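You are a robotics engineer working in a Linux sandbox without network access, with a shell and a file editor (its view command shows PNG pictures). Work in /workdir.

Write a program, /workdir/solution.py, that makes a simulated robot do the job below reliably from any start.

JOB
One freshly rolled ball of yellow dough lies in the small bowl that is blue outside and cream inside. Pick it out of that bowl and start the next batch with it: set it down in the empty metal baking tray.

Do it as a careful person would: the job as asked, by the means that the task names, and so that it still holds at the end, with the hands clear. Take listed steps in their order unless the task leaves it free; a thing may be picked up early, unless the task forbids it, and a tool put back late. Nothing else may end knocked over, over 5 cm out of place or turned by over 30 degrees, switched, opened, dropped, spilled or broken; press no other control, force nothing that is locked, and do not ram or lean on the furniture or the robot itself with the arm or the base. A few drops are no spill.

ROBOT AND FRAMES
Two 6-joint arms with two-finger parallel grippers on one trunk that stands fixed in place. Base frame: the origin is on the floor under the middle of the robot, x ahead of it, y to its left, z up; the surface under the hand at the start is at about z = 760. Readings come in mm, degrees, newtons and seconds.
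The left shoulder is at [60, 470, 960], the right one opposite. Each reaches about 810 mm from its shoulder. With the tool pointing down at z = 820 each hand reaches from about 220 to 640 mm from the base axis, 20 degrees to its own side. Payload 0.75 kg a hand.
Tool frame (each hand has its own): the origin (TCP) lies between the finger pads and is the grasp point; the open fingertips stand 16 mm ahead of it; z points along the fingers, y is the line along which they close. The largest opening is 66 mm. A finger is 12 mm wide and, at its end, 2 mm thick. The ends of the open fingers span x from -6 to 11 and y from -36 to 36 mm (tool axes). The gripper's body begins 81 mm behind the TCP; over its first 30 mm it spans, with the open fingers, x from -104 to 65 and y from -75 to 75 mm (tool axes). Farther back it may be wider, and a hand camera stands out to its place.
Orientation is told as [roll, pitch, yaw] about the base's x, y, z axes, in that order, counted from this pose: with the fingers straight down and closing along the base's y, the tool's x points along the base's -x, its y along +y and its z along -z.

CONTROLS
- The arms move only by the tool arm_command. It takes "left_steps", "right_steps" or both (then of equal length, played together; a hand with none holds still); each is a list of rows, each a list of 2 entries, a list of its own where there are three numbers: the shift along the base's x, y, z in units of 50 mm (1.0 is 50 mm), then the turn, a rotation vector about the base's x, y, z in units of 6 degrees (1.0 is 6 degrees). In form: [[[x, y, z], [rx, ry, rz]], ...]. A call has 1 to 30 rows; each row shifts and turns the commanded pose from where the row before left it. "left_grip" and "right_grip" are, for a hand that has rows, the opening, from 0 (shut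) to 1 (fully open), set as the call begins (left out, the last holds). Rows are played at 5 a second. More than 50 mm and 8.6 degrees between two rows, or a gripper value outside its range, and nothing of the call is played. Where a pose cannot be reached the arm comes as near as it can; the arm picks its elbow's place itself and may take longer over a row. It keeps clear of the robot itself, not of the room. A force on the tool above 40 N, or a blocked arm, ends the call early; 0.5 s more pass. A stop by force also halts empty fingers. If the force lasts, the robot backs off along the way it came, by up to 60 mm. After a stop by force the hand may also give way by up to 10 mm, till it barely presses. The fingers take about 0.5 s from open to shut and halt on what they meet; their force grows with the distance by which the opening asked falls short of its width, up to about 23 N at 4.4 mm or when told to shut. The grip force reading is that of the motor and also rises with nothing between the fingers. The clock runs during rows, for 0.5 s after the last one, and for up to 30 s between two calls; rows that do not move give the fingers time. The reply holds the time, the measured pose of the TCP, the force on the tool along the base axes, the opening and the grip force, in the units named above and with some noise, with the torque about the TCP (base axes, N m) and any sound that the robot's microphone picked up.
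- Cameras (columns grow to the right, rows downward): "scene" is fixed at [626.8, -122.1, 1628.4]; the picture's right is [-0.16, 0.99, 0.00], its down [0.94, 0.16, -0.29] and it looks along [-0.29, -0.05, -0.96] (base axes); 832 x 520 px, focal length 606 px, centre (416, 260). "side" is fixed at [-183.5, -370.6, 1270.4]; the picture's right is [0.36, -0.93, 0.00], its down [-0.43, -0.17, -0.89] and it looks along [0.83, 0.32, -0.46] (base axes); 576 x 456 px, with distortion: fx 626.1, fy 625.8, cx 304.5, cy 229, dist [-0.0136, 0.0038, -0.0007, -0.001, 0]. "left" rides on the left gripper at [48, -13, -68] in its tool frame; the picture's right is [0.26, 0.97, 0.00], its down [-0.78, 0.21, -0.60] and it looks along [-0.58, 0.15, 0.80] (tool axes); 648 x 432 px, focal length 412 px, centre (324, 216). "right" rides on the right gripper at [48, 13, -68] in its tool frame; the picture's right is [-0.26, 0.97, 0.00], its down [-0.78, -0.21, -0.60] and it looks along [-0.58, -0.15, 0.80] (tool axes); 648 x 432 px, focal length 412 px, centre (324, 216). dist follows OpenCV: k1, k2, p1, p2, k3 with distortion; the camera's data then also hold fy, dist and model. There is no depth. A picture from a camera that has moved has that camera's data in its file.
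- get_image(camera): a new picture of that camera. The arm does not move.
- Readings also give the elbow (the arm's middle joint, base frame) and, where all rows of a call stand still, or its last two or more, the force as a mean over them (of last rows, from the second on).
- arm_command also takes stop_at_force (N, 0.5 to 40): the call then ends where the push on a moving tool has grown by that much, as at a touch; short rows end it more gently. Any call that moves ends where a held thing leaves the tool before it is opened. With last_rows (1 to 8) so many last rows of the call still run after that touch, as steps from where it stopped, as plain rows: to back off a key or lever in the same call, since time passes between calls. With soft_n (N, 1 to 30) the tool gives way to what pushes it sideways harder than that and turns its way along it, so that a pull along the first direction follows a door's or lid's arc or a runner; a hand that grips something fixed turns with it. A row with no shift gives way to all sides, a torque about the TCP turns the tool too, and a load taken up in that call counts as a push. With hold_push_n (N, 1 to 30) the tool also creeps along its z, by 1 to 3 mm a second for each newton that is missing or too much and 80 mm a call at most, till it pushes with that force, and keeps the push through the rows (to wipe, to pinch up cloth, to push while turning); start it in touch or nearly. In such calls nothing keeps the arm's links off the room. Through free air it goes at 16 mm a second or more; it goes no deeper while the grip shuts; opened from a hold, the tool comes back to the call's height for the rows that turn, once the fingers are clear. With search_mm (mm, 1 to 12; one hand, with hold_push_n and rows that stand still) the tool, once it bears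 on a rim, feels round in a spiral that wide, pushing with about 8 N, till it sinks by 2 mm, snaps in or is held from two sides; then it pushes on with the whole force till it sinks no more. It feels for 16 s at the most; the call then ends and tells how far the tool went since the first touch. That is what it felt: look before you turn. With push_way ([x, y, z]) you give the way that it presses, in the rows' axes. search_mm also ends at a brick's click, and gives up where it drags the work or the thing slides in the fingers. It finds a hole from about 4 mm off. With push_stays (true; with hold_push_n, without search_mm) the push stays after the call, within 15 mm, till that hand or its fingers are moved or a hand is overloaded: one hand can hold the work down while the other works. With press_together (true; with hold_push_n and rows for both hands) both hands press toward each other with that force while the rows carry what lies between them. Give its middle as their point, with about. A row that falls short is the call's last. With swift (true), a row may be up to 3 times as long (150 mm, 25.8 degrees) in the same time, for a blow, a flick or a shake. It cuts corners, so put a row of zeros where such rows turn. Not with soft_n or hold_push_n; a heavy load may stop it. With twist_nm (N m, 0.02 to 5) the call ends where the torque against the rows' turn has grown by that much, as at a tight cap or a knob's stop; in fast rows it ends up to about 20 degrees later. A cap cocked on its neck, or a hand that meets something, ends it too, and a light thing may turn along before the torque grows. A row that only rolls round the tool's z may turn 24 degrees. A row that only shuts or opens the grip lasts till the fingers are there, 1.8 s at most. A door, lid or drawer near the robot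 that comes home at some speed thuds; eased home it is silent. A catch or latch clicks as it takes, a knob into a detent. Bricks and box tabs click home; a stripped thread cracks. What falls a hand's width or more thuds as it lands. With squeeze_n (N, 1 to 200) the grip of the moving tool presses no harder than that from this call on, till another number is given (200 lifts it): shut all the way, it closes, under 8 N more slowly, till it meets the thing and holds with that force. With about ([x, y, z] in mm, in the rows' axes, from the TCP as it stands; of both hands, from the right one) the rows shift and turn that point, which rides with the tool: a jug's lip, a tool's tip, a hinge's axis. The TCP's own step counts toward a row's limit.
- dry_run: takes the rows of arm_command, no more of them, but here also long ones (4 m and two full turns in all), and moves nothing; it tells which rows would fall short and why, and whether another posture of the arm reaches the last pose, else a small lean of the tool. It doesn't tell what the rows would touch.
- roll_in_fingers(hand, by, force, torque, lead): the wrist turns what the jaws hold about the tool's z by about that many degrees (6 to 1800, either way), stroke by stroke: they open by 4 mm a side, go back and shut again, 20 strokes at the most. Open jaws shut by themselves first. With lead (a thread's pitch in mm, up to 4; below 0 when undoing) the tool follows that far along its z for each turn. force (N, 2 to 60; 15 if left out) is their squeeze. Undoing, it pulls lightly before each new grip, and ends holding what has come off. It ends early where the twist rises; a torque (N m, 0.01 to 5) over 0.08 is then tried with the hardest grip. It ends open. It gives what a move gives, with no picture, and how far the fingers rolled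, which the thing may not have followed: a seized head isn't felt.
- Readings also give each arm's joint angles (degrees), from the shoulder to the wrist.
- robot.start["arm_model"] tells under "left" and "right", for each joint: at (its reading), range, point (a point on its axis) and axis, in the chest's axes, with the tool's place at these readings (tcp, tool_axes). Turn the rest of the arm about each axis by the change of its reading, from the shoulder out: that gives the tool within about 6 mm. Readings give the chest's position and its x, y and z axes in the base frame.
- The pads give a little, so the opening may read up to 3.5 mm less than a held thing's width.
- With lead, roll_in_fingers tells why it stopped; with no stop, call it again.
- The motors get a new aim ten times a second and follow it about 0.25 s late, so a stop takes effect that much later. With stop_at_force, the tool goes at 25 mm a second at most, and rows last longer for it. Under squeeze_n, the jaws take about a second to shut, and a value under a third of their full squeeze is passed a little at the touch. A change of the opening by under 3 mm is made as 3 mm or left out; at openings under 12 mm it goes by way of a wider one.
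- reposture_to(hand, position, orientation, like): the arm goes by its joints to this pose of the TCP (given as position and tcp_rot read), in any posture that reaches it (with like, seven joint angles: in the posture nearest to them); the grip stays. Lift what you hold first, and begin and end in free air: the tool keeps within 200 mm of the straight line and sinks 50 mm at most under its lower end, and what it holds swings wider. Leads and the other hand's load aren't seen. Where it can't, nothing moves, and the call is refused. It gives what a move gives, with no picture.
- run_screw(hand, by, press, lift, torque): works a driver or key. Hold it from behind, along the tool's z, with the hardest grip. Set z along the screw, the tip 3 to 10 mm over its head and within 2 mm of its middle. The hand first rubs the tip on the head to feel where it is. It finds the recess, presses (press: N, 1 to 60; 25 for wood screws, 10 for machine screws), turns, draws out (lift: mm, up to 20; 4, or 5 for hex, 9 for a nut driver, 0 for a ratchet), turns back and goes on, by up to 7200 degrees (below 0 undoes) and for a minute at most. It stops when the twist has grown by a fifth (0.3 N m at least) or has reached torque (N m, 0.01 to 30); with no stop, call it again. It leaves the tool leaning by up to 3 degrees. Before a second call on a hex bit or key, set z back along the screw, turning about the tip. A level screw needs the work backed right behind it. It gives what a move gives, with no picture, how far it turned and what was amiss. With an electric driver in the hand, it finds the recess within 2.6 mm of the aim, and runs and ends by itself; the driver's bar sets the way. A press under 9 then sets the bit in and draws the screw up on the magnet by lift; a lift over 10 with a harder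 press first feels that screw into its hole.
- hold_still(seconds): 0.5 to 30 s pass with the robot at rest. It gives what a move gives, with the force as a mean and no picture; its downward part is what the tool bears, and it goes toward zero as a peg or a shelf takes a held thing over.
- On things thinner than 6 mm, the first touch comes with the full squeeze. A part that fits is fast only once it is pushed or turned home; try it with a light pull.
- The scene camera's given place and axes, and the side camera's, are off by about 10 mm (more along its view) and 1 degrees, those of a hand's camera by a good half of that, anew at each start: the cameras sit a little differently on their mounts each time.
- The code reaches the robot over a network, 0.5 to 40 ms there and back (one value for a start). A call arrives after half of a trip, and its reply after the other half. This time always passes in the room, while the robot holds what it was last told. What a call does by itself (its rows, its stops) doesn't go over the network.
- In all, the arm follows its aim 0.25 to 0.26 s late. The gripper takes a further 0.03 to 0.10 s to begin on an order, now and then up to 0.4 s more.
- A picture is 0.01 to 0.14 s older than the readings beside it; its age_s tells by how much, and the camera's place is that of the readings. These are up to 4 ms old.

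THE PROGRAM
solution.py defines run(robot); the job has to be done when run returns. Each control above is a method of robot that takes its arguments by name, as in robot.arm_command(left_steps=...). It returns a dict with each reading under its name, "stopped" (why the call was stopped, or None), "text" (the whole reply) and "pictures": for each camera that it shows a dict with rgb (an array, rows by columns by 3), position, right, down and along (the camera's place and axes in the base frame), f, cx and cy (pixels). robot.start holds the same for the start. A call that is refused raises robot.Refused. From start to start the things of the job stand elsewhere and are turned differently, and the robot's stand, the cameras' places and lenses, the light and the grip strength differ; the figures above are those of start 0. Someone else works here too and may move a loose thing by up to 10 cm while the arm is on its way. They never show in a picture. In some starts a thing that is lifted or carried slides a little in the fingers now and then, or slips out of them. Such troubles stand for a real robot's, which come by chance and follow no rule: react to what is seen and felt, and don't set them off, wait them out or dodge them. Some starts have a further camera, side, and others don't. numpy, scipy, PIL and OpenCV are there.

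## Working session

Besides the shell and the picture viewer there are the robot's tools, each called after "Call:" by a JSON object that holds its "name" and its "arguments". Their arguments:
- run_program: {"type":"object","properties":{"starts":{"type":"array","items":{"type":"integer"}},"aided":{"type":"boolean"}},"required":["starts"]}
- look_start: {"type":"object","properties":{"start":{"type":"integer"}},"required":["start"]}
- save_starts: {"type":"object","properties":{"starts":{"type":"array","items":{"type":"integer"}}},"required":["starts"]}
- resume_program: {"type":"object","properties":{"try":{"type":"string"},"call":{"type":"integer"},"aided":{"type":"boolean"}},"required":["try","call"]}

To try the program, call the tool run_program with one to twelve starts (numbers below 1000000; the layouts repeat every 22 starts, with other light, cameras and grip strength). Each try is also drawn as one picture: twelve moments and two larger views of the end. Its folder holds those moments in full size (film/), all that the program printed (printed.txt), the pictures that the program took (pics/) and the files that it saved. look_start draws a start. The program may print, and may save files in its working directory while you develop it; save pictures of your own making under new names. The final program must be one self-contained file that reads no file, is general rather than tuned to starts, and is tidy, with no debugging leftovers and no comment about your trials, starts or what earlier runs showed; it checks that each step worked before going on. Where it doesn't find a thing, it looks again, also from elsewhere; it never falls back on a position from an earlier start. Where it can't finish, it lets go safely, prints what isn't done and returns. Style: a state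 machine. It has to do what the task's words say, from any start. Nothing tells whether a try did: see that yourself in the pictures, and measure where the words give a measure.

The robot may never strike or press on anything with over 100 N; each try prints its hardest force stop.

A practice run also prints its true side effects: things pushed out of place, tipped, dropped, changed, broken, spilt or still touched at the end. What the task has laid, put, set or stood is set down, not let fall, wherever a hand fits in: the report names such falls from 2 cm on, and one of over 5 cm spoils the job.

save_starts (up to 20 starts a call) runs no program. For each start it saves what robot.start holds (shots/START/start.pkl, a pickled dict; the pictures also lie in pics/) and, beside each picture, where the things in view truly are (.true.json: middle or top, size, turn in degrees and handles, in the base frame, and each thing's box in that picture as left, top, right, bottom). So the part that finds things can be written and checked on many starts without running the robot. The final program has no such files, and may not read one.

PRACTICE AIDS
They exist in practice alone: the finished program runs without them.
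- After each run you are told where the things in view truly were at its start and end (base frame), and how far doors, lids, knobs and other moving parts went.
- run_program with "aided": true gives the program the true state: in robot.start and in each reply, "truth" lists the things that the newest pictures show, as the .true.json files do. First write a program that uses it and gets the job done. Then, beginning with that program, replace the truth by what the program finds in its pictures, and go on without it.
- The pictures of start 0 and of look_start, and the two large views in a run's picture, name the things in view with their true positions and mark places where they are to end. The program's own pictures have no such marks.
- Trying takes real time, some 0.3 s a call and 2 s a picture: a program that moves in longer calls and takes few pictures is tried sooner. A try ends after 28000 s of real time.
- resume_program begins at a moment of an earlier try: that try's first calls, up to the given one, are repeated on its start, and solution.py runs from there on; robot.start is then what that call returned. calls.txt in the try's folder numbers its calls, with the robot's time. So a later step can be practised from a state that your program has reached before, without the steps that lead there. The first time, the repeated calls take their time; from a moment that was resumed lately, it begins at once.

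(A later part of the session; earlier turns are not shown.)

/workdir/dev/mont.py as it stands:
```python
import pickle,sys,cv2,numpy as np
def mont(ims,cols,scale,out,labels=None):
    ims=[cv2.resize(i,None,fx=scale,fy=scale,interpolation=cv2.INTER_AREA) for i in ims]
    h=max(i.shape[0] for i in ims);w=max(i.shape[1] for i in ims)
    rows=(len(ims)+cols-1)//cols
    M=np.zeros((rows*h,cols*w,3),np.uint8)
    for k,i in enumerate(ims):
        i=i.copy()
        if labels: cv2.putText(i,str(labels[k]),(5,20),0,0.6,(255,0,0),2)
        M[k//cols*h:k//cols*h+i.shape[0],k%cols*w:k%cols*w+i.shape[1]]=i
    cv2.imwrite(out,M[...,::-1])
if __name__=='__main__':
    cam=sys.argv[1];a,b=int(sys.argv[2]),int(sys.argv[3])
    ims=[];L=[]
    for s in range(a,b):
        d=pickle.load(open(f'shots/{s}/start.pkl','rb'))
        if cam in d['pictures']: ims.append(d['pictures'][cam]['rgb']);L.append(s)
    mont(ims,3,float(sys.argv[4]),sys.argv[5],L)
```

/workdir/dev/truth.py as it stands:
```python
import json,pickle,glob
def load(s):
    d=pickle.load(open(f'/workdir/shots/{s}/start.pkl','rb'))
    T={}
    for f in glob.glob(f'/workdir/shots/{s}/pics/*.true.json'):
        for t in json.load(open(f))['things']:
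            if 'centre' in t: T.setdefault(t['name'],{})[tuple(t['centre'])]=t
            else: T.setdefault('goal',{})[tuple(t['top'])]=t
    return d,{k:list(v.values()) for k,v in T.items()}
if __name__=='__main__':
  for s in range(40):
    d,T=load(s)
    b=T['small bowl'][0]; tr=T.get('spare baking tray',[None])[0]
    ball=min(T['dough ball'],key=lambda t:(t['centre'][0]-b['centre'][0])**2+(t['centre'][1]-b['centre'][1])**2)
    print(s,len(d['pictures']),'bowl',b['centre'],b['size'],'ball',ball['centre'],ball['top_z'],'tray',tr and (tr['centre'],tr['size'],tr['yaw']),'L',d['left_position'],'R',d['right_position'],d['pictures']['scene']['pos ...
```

View /workdir/dev/m1.png

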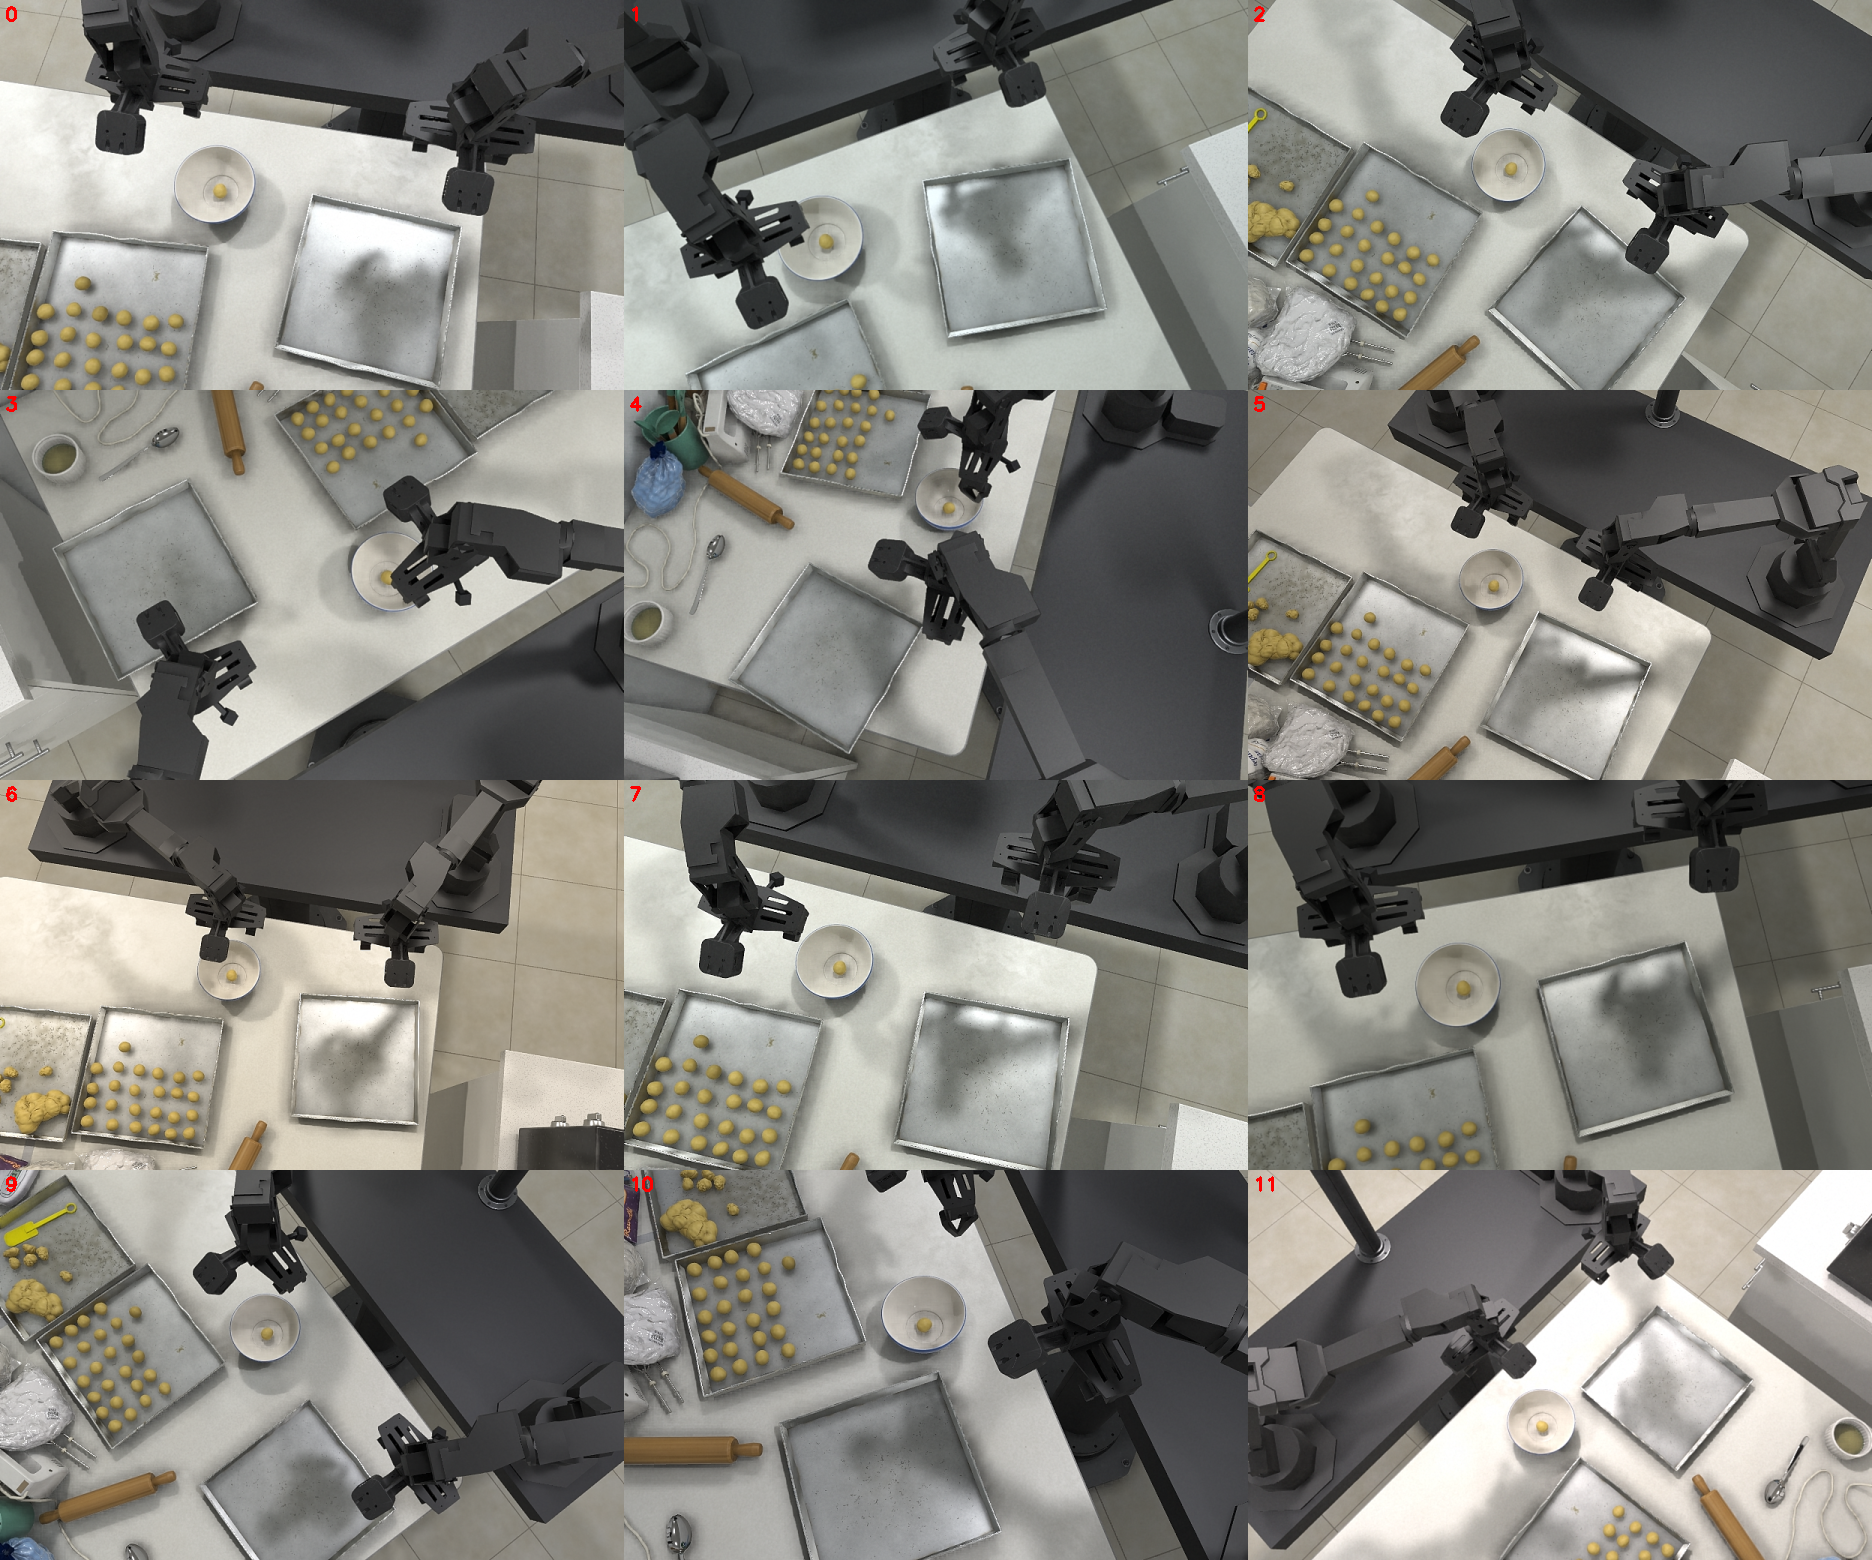

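View /workdir/dev/m2.png

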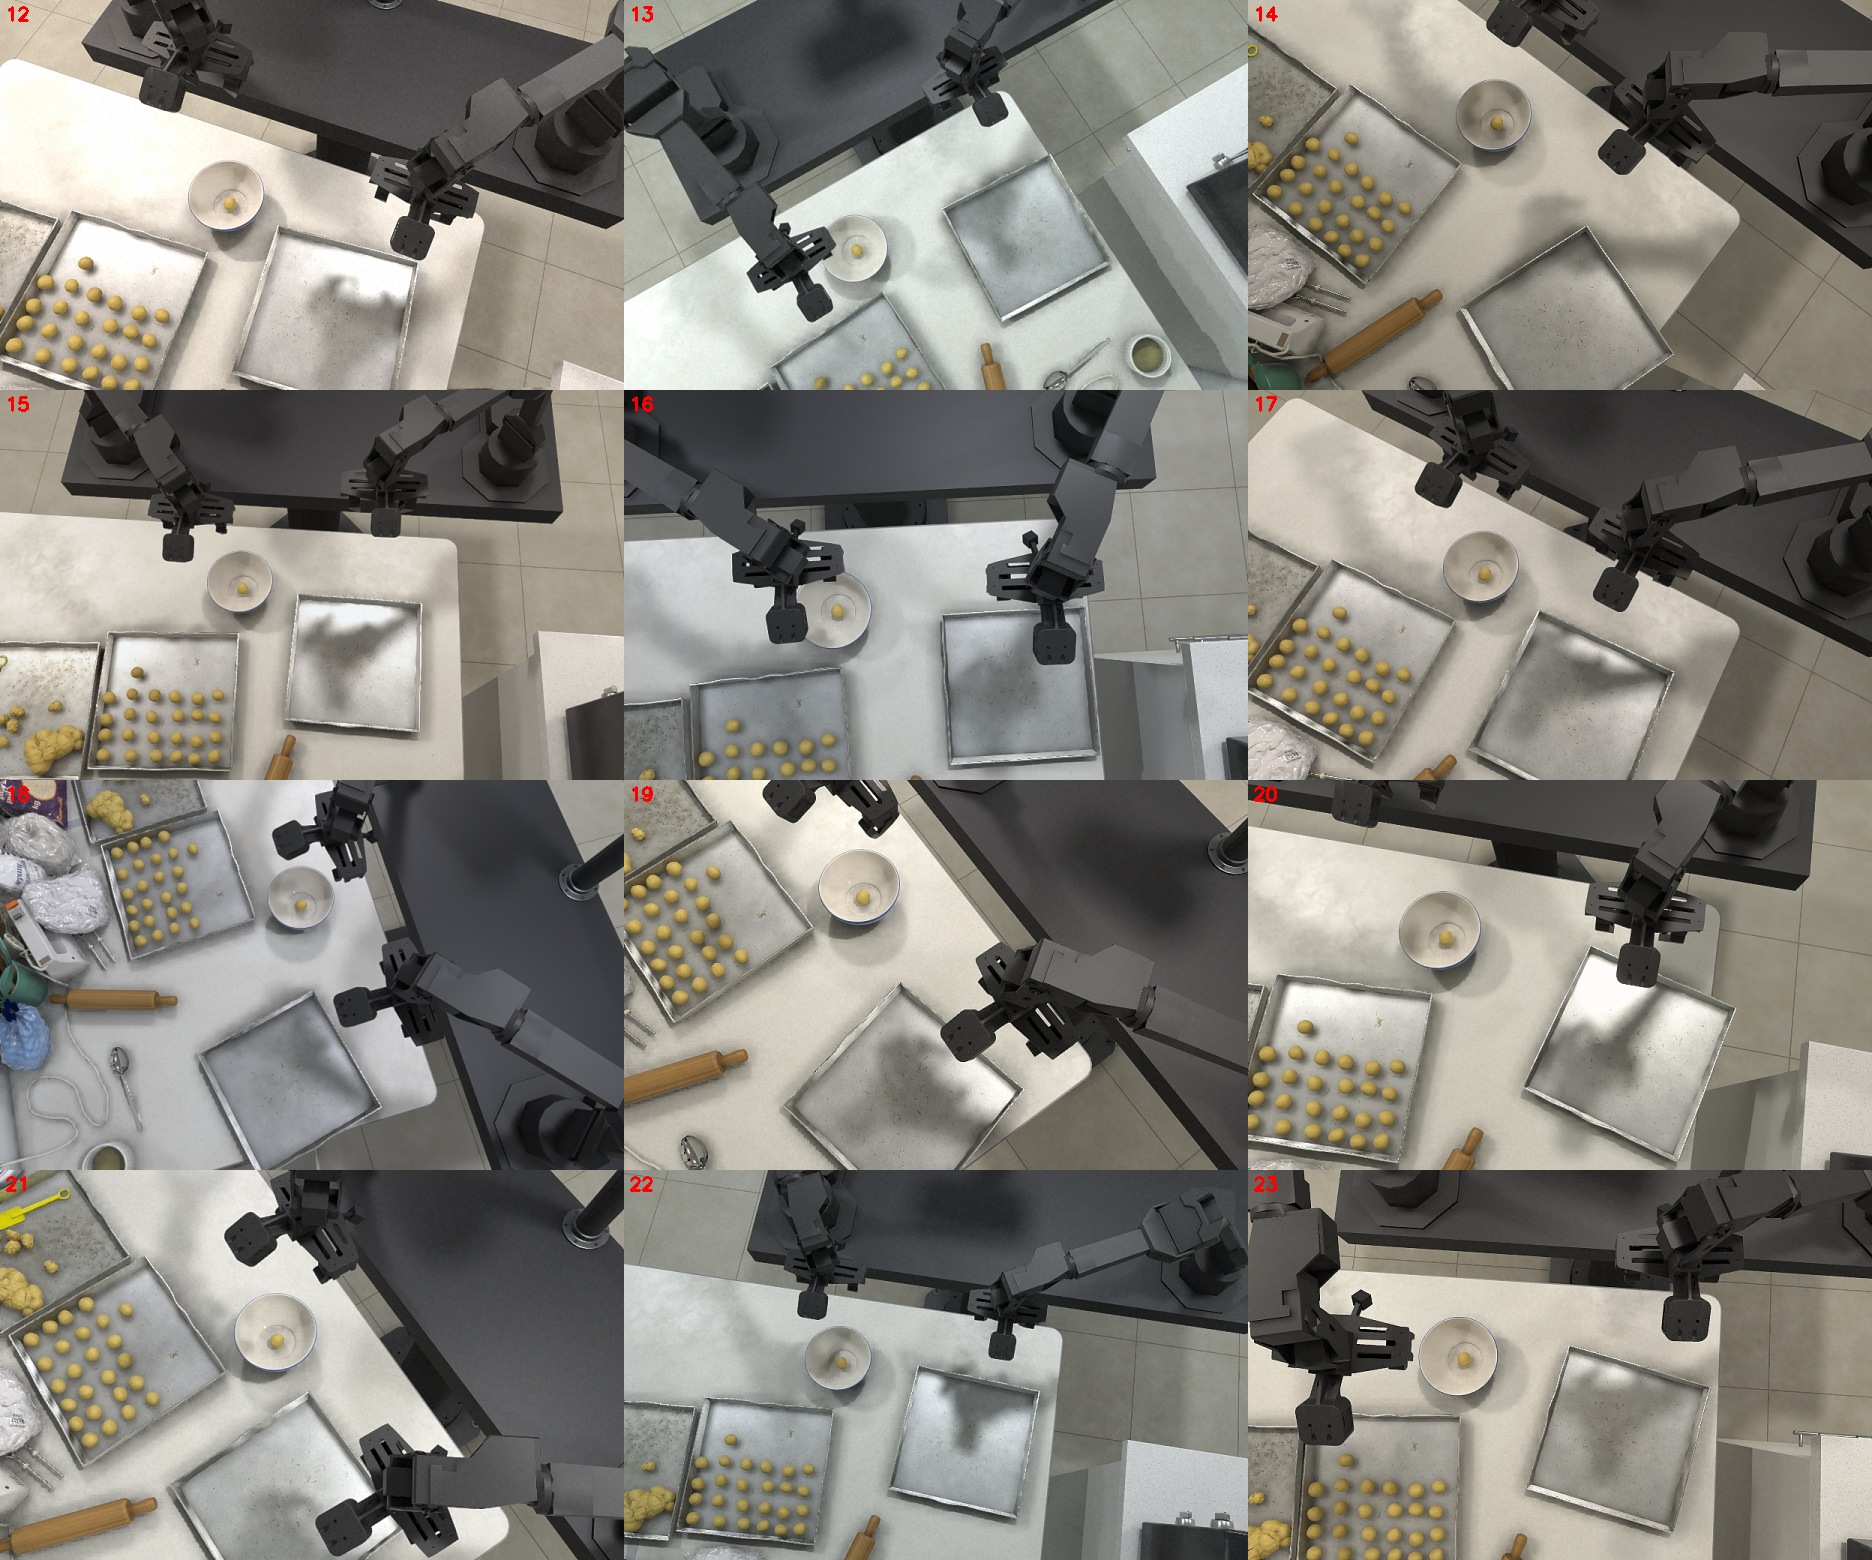

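```bash
cd /workdir; python3 - <<'E'
import sys; sys.path.insert(0,'dev')
from truth import load
import numpy as np
for s in range(22):
    d,T=load(s)
    if 'spare baking tray' not in T: _,T=load(s+22)
    b=np.array(T['small bowl'][0]['centre'][:2]);t=T['spare baking tray'][0];c=np.array(t['centre'][:2]);a=np.radians(t['yaw'])
    R=np.array([[np.cos(a),-np.sin(a)],[np.sin(a),np.cos(a)]])
    out=[]
    for sh in ([60,-470],[60,470]):
        sh=np.array(sh);q=np.clip(R.T@(sh-c),-70,70);p=c+R@q
        out+=[np.linalg.norm(b-sh),np.linalg.norm(c-sh),np.linalg.norm(p-sh)]
    print(s,'R bowl %.0f centre %.0f near %.0f | L bowl %.0f centre %.0f near %.0f'%tuple(out), d['chest position'])
E
python3 dev/mont.py right 0 12 0.8 dev/m1.png
cat > solution.py <<'E'
import numpy as np, pickle
from scipy.spatial.transform import Rotation as Rot
def run(robot):
    log=[]
    def rec(tag,r):
        log.append((tag,r))
        print(tag,{k:r[k] for k in r if k.startswith('right') or k in('t','stopped')}, list(r.get('pictures',{})))
        return r
    r=rec('start',robot.start)
    print([m for m in dir(robot) if not m.startswith('_')])
    def mv(d,tag,**kw):
        d=np.array(d,float);n=max(1,int(np.ceil(np.linalg.norm(d)/25)))
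        rows=[[list(d/n/50),[0,0,0]]]*n
        return rec(tag,robot.arm_command(right_steps=rows,**kw))
    r=mv([0,0,0],'zero'); print(r['text'])
    r=mv([0,0,0],'zero')
    p=np.array(r['right_position'])
    r=mv(np.array([400,-340,920])-p,'above')
    rec('img',robot.get_image(camera='right'))
    r=mv([0,0,0],'zero')
    r=mv([0,0,-50],'down')
    rec('img',robot.get_image(camera='right'))
    for d in ([2,0,0],[2,0,0],[2,0,0],[-2,0,0],[-2,0,0],[-2,0,0],[0,2,0],[0,2,0],[0,-2,0],[0,-2,0],[0,0,2],[0,0,2],[0,0,2],[0,0,-2],[0,0,-2],[0,0,-2]):
        r=mv(d,str(d))
    for g in (0.7,0.4,0.0):
        r=rec('grip',robot.arm_command(right_steps=[[[0,0,0],[0,0,0]]]*4,right_grip=g))
        rec('img',robot.get_image(camera='right'))
    r=robot.get_image(camera='side');print(r['text'])
    r=robot.get_image(camera='scene')
    print(robot.dry_run(right_steps=[[[4,8,-1],[0,0,0]]])['text'])
    pickle.dump(log,open('log.pkl','wb'))
E
```

```text
0 R bowl 364 centre 646 near 547 | L bowl 878 centre 685 near 587 [-0.1, 0.0, 960.0]
1 R bowl 364 centre 648 near 551 | L bowl 878 centre 682 near 585 [-0.0, -0.2, 959.9]
2 R bowl 474 centre 787 near 692 | L bowl 698 centre 579 near 487 [-0.1, 0.1, 959.8]
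3 R bowl 474 centre 907 near 809 | L bowl 698 centre 606 near 517 [-0.1, 0.1, 959.9]
4 R bowl 474 centre 868 near 778 | L bowl 698 centre 534 near 455 [-0.1, 0.2, 959.9]
5 R bowl 474 centre 775 near 677 | L bowl 698 centre 577 near 478 [0.0, 0.0, 960.0]
6 R bowl 548 centre 903 near 805 | L bowl 613 centre 518 near 425 [-0.1, -0.1, 960.0]
7 R bowl 410 centre 737 near 639 | L bowl 787 centre 604 near 505 [-0.1, -0.0, 960.0]
8 R bowl 364 centre 641 near 543 | L bowl 878 centre 706 near 608 [0.1, 0.3, 959.9]
9 R bowl 548 centre 898 near 801 | L bowl 613 centre 519 near 428 [-0.1, 0.0, 960.0]
10 R bowl 545 centre 822 near 723 | L bowl 682 centre 616 near 520 [0.1, -0.1, 959.9]
11 R bowl 548 centre 852 near 755 | L bowl 613 centre 543 near 451 [-0.2, 0.1, 959.9]
12 R bowl 474 centre 767 near 668 | L bowl 698 centre 590 near 492 [-0.0, 0.1, 959.9]
13 R bowl 364 centre 702 near 603 | L bowl 878 centre 685 near 586 [-0.1, -0.3, 960.2]
14 R bowl 474 centre 904 near 814 | L bowl 698 centre 618 near 545 [-0.1, -0.1, 960.1]
15 R bowl 474 centre 778 near 680 | L bowl 698 centre 598 near 501 [0.1, 0.1, 959.8]
16 R bowl 548 centre 930 near 834 | L bowl 613 centre 526 near 441 [-0.2, -0.1, 959.9]
17 R bowl 474 centre 789 near 691 | L bowl 698 centre 581 near 483 [0.1, -0.1, 960.0]
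18 R bowl 474 centre 851 near 752 | L bowl 698 centre 528 near 430 [0.2, 0.1, 960.0]
19 R bowl 364 centre 687 near 591 | L bowl 878 centre 657 near 561 [0.0, -0.2, 960.0]
20 R bowl 548 centre 938 near 853 | L bowl 613 centre 497 near 427 [0.0, -0.1, 960.0]
21 R bowl 474 centre 767 near 668 | L bowl 698 centre 589 near 491 [-0.0, 0.0, 960.0]
```

Call:
{"name": "run_program", "arguments": {"starts": [0], "aided": true}}

```text
start 0: the program ran to its end; ended at 21 s after 32 calls; force stops 0; side effects: none; picture: runs/003_start0/film.png
truly, at the start (base frame, mm): dough ball middle [400.0, -340.0, 778.0]; spare baking tray top [531.0, -28.0, 763.0], turned 86.0 degrees; small bowl middle [400.0, -340.0, 794.0], turned -90.0 degrees; spare baking tray middle [531.0, -28.0, 774.0], turned 86.0 degrees; dough ball middle [650.0, -366.0, 774.0]; dough ball middle [662.0, -409.0, 773.0]; dough ball middle [614.0, -552.0, 773.0]; dough ball middle [661.0, -461.0, 774.0]; dough ball middle [661.0, -505.0, 772.0]; tray of dough balls middle [666.0, -474.0, 774.0], turned -87.0 degrees; dough ball middle [697.0, -406.0, 772.0]; dough ball middle [699.0, -367.0, 774.0]; dough ball middle [702.0, -447.0, 773.0]; dough ball middle [661.0, -555.0, 774.0]
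truly, at the end (base frame, mm): dough ball middle [400.0, -340.0, 778.0]; spare baking tray top [531.0, -28.0, 763.0], turned 86.0 degrees; small bowl middle [400.0, -340.0, 794.0], turned -90.0 degrees; dough ball middle [650.0, -366.0, 774.0]; dough ball middle [662.0, -409.0, 773.0]; dough ball middle [661.0, -461.0, 774.0]; dough ball middle [614.0, -552.0, 773.0]; tray of dough balls middle [666.0, -474.0, 774.0], turned -87.0 degrees; dough ball middle [699.0, -367.0, 774.0]; spare baking tray middle [531.0, -28.0, 774.0], turned 86.0 degrees; dough ball middle [697.0, -406.0, 772.0]; dough ball middle [661.0, -505.0, 772.0]; dough ball middle [702.0, -447.0, 773.0]; dough ball middle [661.0, -555.0, 774.0]; dough ball middle [740.0, -360.0, 773.0]; dough ball middle [707.0, -503.0, 773.0]
opped': None, 't': 15.7, 'right_position': [396.9, -340.0, 869.2], 'right_tcp_rot': [-0.6, 0.9, 0.0], 'right_contact_force': [3.9, 0.9, 0.1], 'right_wrist_torque': [-0.13, 0.43, -0.01], 'right_finger_gap': 66.0, 'right_grip_force': 0.0, 'right_joint angles': [21.2, 11.8, 0.0, 113.4, -0.2, 55.9, 21.2], 'right_elbow': [171.0, -427.0, 1241.9], "right joints allow a turn about the tool's z of": [150.0, -190.0]} []
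[0, 0, -2] {'stopped': None, 't': 16.4, 'right_position': [398.0, -339.7, 869.0], 'right_tcp_rot': [-0.4, 0.5, 0.0], 'right_contact_force': [6.8, 3.3, 1.7], 'right_wrist_torque': [-0.09, 0.41, -0.02], 'right_finger_gap': 66.0, 'right_grip_force': 0.1, 'right_joint angles': [21.2, 11.8, 0.0, 113.4, -0.2, 55.5, 21.2], 'right_elbow': [171.0, -427.0, 1241.9], "right joints allow a turn about the tool's z of": [150.0, -190.0]} []
grip {'stopped': None, 't': 18.0, 'right_position': [398.0, -339.9, 869.0], 'right_tcp_rot': [-0.2, 0.6, 0.1], 'right_contact_force': [1.5, 1.7, 0.5], 'right_mean force': [2.45, 1.93, 0.85], 'right_wrist_torque': [-0.09, 0.06, 0.05], 'right_finger_gap': 46.0, 'right_grip_force': 0.1, 'right_joint angles': [21.0, 11.7, 0.0, 113.4, 0.0, 55.5, 20.9], 'right_elbow': [171.0, -427.0, 1241.9], "right joints allow a turn about the tool's z of": [150.0, -190.0]} []
img {'stopped': None} ['right']
grip {'stopped': None, 't': 19.5, 'right_position': [398.3, -340.5, 869.0], 'right_tcp_rot': [-0.4, 0.6, 0.1], 'right_contact_force': [-0.3, -0.3, -0.8], 'right_mean force': [0.01, 0.21, -0.18], 'right_wrist_torque': [0.1, -0.06, 0.0], 'right_finger_gap': 25.9, 'right_grip_force': 0.1, 'right_joint angles': [21.0, 11.7, 0.0, 113.4, -0.2, 55.5, 21.0], 'right_elbow': [171.0, -427.0, 1241.9], "right joints allow a turn about the tool's z of": [150.0, -190.0]} []
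img {'stopped': None} ['right']
grip {'stopped': None, 't': 21.1, 'right_position': [398.3, -340.6, 868.9], 'right_tcp_rot': [-0.2, 0.6, 0.2], 'right_contact_force': [2.5, 2.2, 0.1], 'right_mean force': [1.2, 1.29, 0.33], 'right_wrist_torque': [-0.1, 0.04, 0.01], 'right_finger_gap': 0.0, 'right_grip_force': 18.1, 'right_joint angles': [20.9, 11.7, 0.0, 113.5, 0.1, 55.5, 20.7], 'right_elbow': [171.9, -426.9, 1242.0], "right joints allow a turn about the tool's z of": [150.0, -190.0]} []
img {'stopped': None} ['right']
taken
right hand would fall short: row 1 (row 1: joint 2 at its end (1 is at the shoulder); short by 169.0 mm and 0.0 degrees; no clear posture reaches the last pose from here)
```

```bash
cd /workdir; ls runs/003_start0 runs/003_start0/pics; head -c 2500 runs/003_start0/printed.txt | tail -c 1900; python3 - <<'E'
import pickle
L=pickle.load(open('/workdir/runs/003_start0/log.pkl','rb'))
for tag,r in L:
    if 't' in r: print(tag,r['t'],r['right_position'],r['right_tcp_rot'],r['right_contact_force'],list(r['pictures']))
    else: print(tag,list(r),{k:v for k,v in r['pictures']['right'].items() if k!='rgb'})
E
```

```text
runs/003_start0:
calls.txt
film
film.png
log.pkl
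pics
printed.txt
solution.py

runs/003_start0/pics:
000_left.json
000_left.png
000_right.json
000_right.png
000_scene.json
000_scene.png
000_side.json
000_side.png
004_right.json
004_right.png
007_right.json
007_right.png
028_right.json
028_right.png
030_right.json
030_right.png
033_right.json
033_right.png
034_side.json
034_side.png
035_scene.json
035_scene.png
 'right_wrist_torque': [0.04, 0.06, 0.02], 'right_finger_gap': 66.0, 'right_grip_force': 0.1, 'right_joint angles': [18.7, -8.5, 0.0, 106.3, -0.1, 82.6, 18.6], 'right_elbow': [74.0, -464.9, 1264.9], "right joints allow a turn about the tool's z of": [150.0, -190.0]} []
t: 0.8
left_position: [353.2, 24.8, 1023.8]
left_tcp_rot: [0.7, 0.5, -0.1]
left_contact_force: [9.4, -14.6, 7.5]
left_mean force: [7.27, -11.62, 6.07]
left_wrist_torque: [0.4, 0.18, 0.01]
left_finger_gap: 66.0
left_grip_force: 0.0
left_joint angles: [56.6, 43.2, 0.0, 30.2, 0.1, 107.5, 56.5]
left_elbow: [197.0, 262.1, 1138.0]
right_position: [354.1, -371.1, 1024.7]
right_tcp_rot: [-0.3, 0.3, 0.1]
right_contact_force: [0.1, 0.0, -0.5]
right_mean force: [0.82, -0.53, 0.29]
right_wrist_torque: [0.04, 0.06, 0.02]
right_finger_gap: 66.0
right_grip_force: 0.1
right_joint angles: [18.7, -8.5, 0.0, 106.3, -0.1, 82.6, 18.6]
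right_elbow: [74.0, -464.9, 1264.9]
right joints allow a turn about the tool's z of: [150.0, -190.0]
chest position: [-0.1, 0.0, 960.0]
chest axes: [[1.0, 0.0, 0.0], [0.0, 1.0, 0.0], [0.0, 0.0, 1.0]]
zero {'stopped': None, 't': 1.5, 'right_position': [354.1, -371.1, 1024.7], 'right_tcp_rot': [-0.3, 0.3, 0.1], 'right_contact_force': [0.4, 0.2, 0.1], 'right_mean force': [0.62, -0.59, 0.39], 'right_wrist_torque': [0.07, 0.11, 0.0], 'right_finger_gap': 66.0, 'right_grip_force': 0.0, 'right_joint angles': [18.7, -8.5, 0.0, 106.3, -0.1, 82.6, 18.6], 'right_elbow': [74.0, -464.9, 1264.9], "right joints allow a turn about the tool's z of": [150.0, -190.0]} []
above {'stopped': None, 't': 3.0, 'right_position': [399.4, -341.6, 925.8], 'right_tcp_rot': [-0.1, -0.3, 0.0], 'right_contact_force': [2.6, 0.3, 7.2], 'right_wrist_torque': [-0.09, 0.4, 0.0], 'right_finger_gap': 66.0, 'right_grip_force': 0.0, 'right_joint angles': [20.8, 5.9, 0.0, 109.1, -0.2, 64.7, 20.8], 'right_elbow': [143.9, -438.0, 1252.1],start 0.0 [354.1, -370.8, 1024.7] [-0.2, 0.4, 0.1] [0.4, -0.3, -0.4] ['scene', 'right', 'left', 'side']
zero 0.8 [354.1, -371.1, 1024.7] [-0.3, 0.3, 0.1] [0.1, 0.0, -0.5] []
zero 1.5 [354.1, -371.1, 1024.7] [-0.3, 0.3, 0.1] [0.4, 0.2, 0.1] []
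above 3.0 [399.4, -341.6, 925.8] [-0.1, -0.3, 0.0] [2.6, 0.3, 7.2] []
img ['stopped', 'text', 'taken', 'truth', 'pictures'] {'position': array([ 350.8, -329. ,  992.5]), 'right': array([ 2.542e-01,  9.672e-01, -7.000e-04]), 'down': array([ 0.7729, -0.2027,  0.6014]), 'along': array([ 0.5814, -0.1535, -0.799 ]), 'f': 412.2, 'cx': 324.0, 'cy': 216.0, 'age_s': 0.03}
zero 3.8 [400.0, -341.3, 924.1] [-0.1, -0.3, 0.0] [1.0, 0.1, 5.8] []
down 4.7 [400.8, -340.9, 876.2] [-0.1, -0.4, 0.0] [3.5, -0.1, 6.4] []
img ['stopped', 'text', 'taken', 'truth', 'pictures'] {'position': array([ 351.6, -328.6,  942.6]), 'right': array([ 2.549e-01,  9.670e-01, -6.000e-04]), 'down': array([ 0.7725, -0.2033,  0.6015]), 'along': array([ 0.5815, -0.1538, -0.7988]), 'f': 412.2, 'cx': 324.0, 'cy': 216.0, 'age_s': 0.049}
[2, 0, 0] 5.5 [399.9, -341.1, 872.2] [-0.2, 0.0, 0.0] [-7.9, -3.8, 1.9] []
[2, 0, 0] 6.2 [399.5, -341.2, 870.8] [-0.3, 0.3, 0.0] [-11.5, -5.2, 2.0] []
[2, 0, 0] 6.9 [401.2, -340.5, 870.9] [-0.3, 0.2, 0.0] [-13.2, -4.9, 0.2] []
[-2, 0, 0] 7.7 [401.4, -340.5, 871.0] [-0.3, 0.1, 0.0] [-7.0, -2.3, 1.4] []
[-2, 0, 0] 8.4 [401.4, -340.5, 870.9] [-0.3, 0.1, 0.0] [5.9, 1.5, 3.4] []
[-2, 0, 0] 9.1 [399.8, -341.2, 869.6] [-0.4, 0.4, 0.0] [9.5, 2.6, 2.8] []
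[0, 2, 0] 9.9 [398.6, -340.1, 868.7] [-0.4, 0.5, 0.0] [5.9, 1.2, 0.9] []
[0, 2, 0] 10.6 [397.5, -337.7, 868.7] [-0.4, 0.5, 0.0] [-3.7, -2.7, 0.6] []
[0, -2, 0] 11.3 [397.6, -337.7, 868.7] [-0.4, 0.5, 0.0] [4.3, 1.9, 1.4] []
[0, -2, 0] 12.1 [398.3, -339.1, 868.7] [-0.4, 0.5, 0.1] [5.5, 2.4, 2.2] []
[0, 0, 2] 12.8 [398.0, -339.7, 868.6] [-0.4, 0.5, 0.0] [2.9, 2.8, -2.1] []
[0, 0, 2] 13.5 [397.3, -340.0, 868.9] [-0.5, 0.7, 0.0] [2.7, 1.1, -4.8] []
[0, 0, 2] 14.2 [396.2, -340.5, 868.8] [-0.6, 1.1, 0.0] [-0.5, 0.2, -6.5] []
[0, 0, -2] 15.0 [396.3, -340.5, 868.9] [-0.6, 1.1, 0.0] [2.4, 0.8, -1.9] []
[0, 0, -2] 15.7 [396.9, -340.0, 869.2] [-0.6, 0.9, 0.0] [3.9, 0.9, 0.1] []
[0, 0, -2] 16.4 [398.0, -339.7, 869.0] [-0.4, 0.5, 0.0] [6.8, 3.3, 1.7] []
grip 18.0 [398.0, -339.9, 869.0] [-0.2, 0.6, 0.1] [1.5, 1.7, 0.5] []
img ['stopped', 'text', 'taken', 'truth', 'pictures'] {'position': array([ 350.3, -327.1,  936.9]), 'right': array([ 0.2531,  0.9674, -0.0077]), 'down': array([ 0.7826, -0.2   ,  0.5894]), 'along': array([ 0.5687, -0.1552, -0.8078]), 'f': 412.2, 'cx': 324.0, 'cy': 216.0, 'age_s': 0.039}
grip 19.5 [398.3, -340.5, 869.0] [-0.4, 0.6, 0.1] [-0.3, -0.3, -0.8] []
img ['stopped', 'text', 'taken', 'truth', 'pictures'] {'position': array([ 350.4, -327.5,  936.8]), 'right': array([ 0.2521,  0.9676, -0.0096]), 'down': array([ 0.7824, -0.1979,  0.5905]), 'along': array([ 0.5695, -0.1564, -0.807 ]), 'f': 412.2, 'cx': 324.0, 'cy': 216.0, 'age_s': 0.028}
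grip 21.1 [398.3, -340.6, 868.9] [-0.2, 0.6, 0.2] [2.5, 2.2, 0.1] []
img ['stopped', 'text', 'taken', 'truth', 'pictures'] {'position': array([ 350.4, -328. ,  936.7]), 'right': array([ 0.2516,  0.9678, -0.0073]), 'down': array([ 0.7833, -0.1992,  0.5889]), 'along': array([ 0.5685, -0.1538, -0.8082]), 'f': 412.2, 'cx': 324.0, 'cy': 216.0, 'age_s': 0.05}
```

```bash
cd /workdir; cat > dev/show.py <<'E'
import sys,glob,cv2,os
sys.path.insert(0,'/workdir/dev')
from mont import mont
out=sys.argv[1];cols=int(sys.argv[2]);sc=float(sys.argv[3])
fs=sys.argv[4:]
mont([cv2.imread(f)[...,::-1] for f in fs],cols,sc,out,[os.path.basename(f)[:-4] for f in fs])
E
python3 dev/show.py dev/m2.png 3 0.9 runs/003_start0/pics/0{04,07,28,30,33}_right.png runs/003_start0/pics/034_side.png
```

```text
(no output)
```

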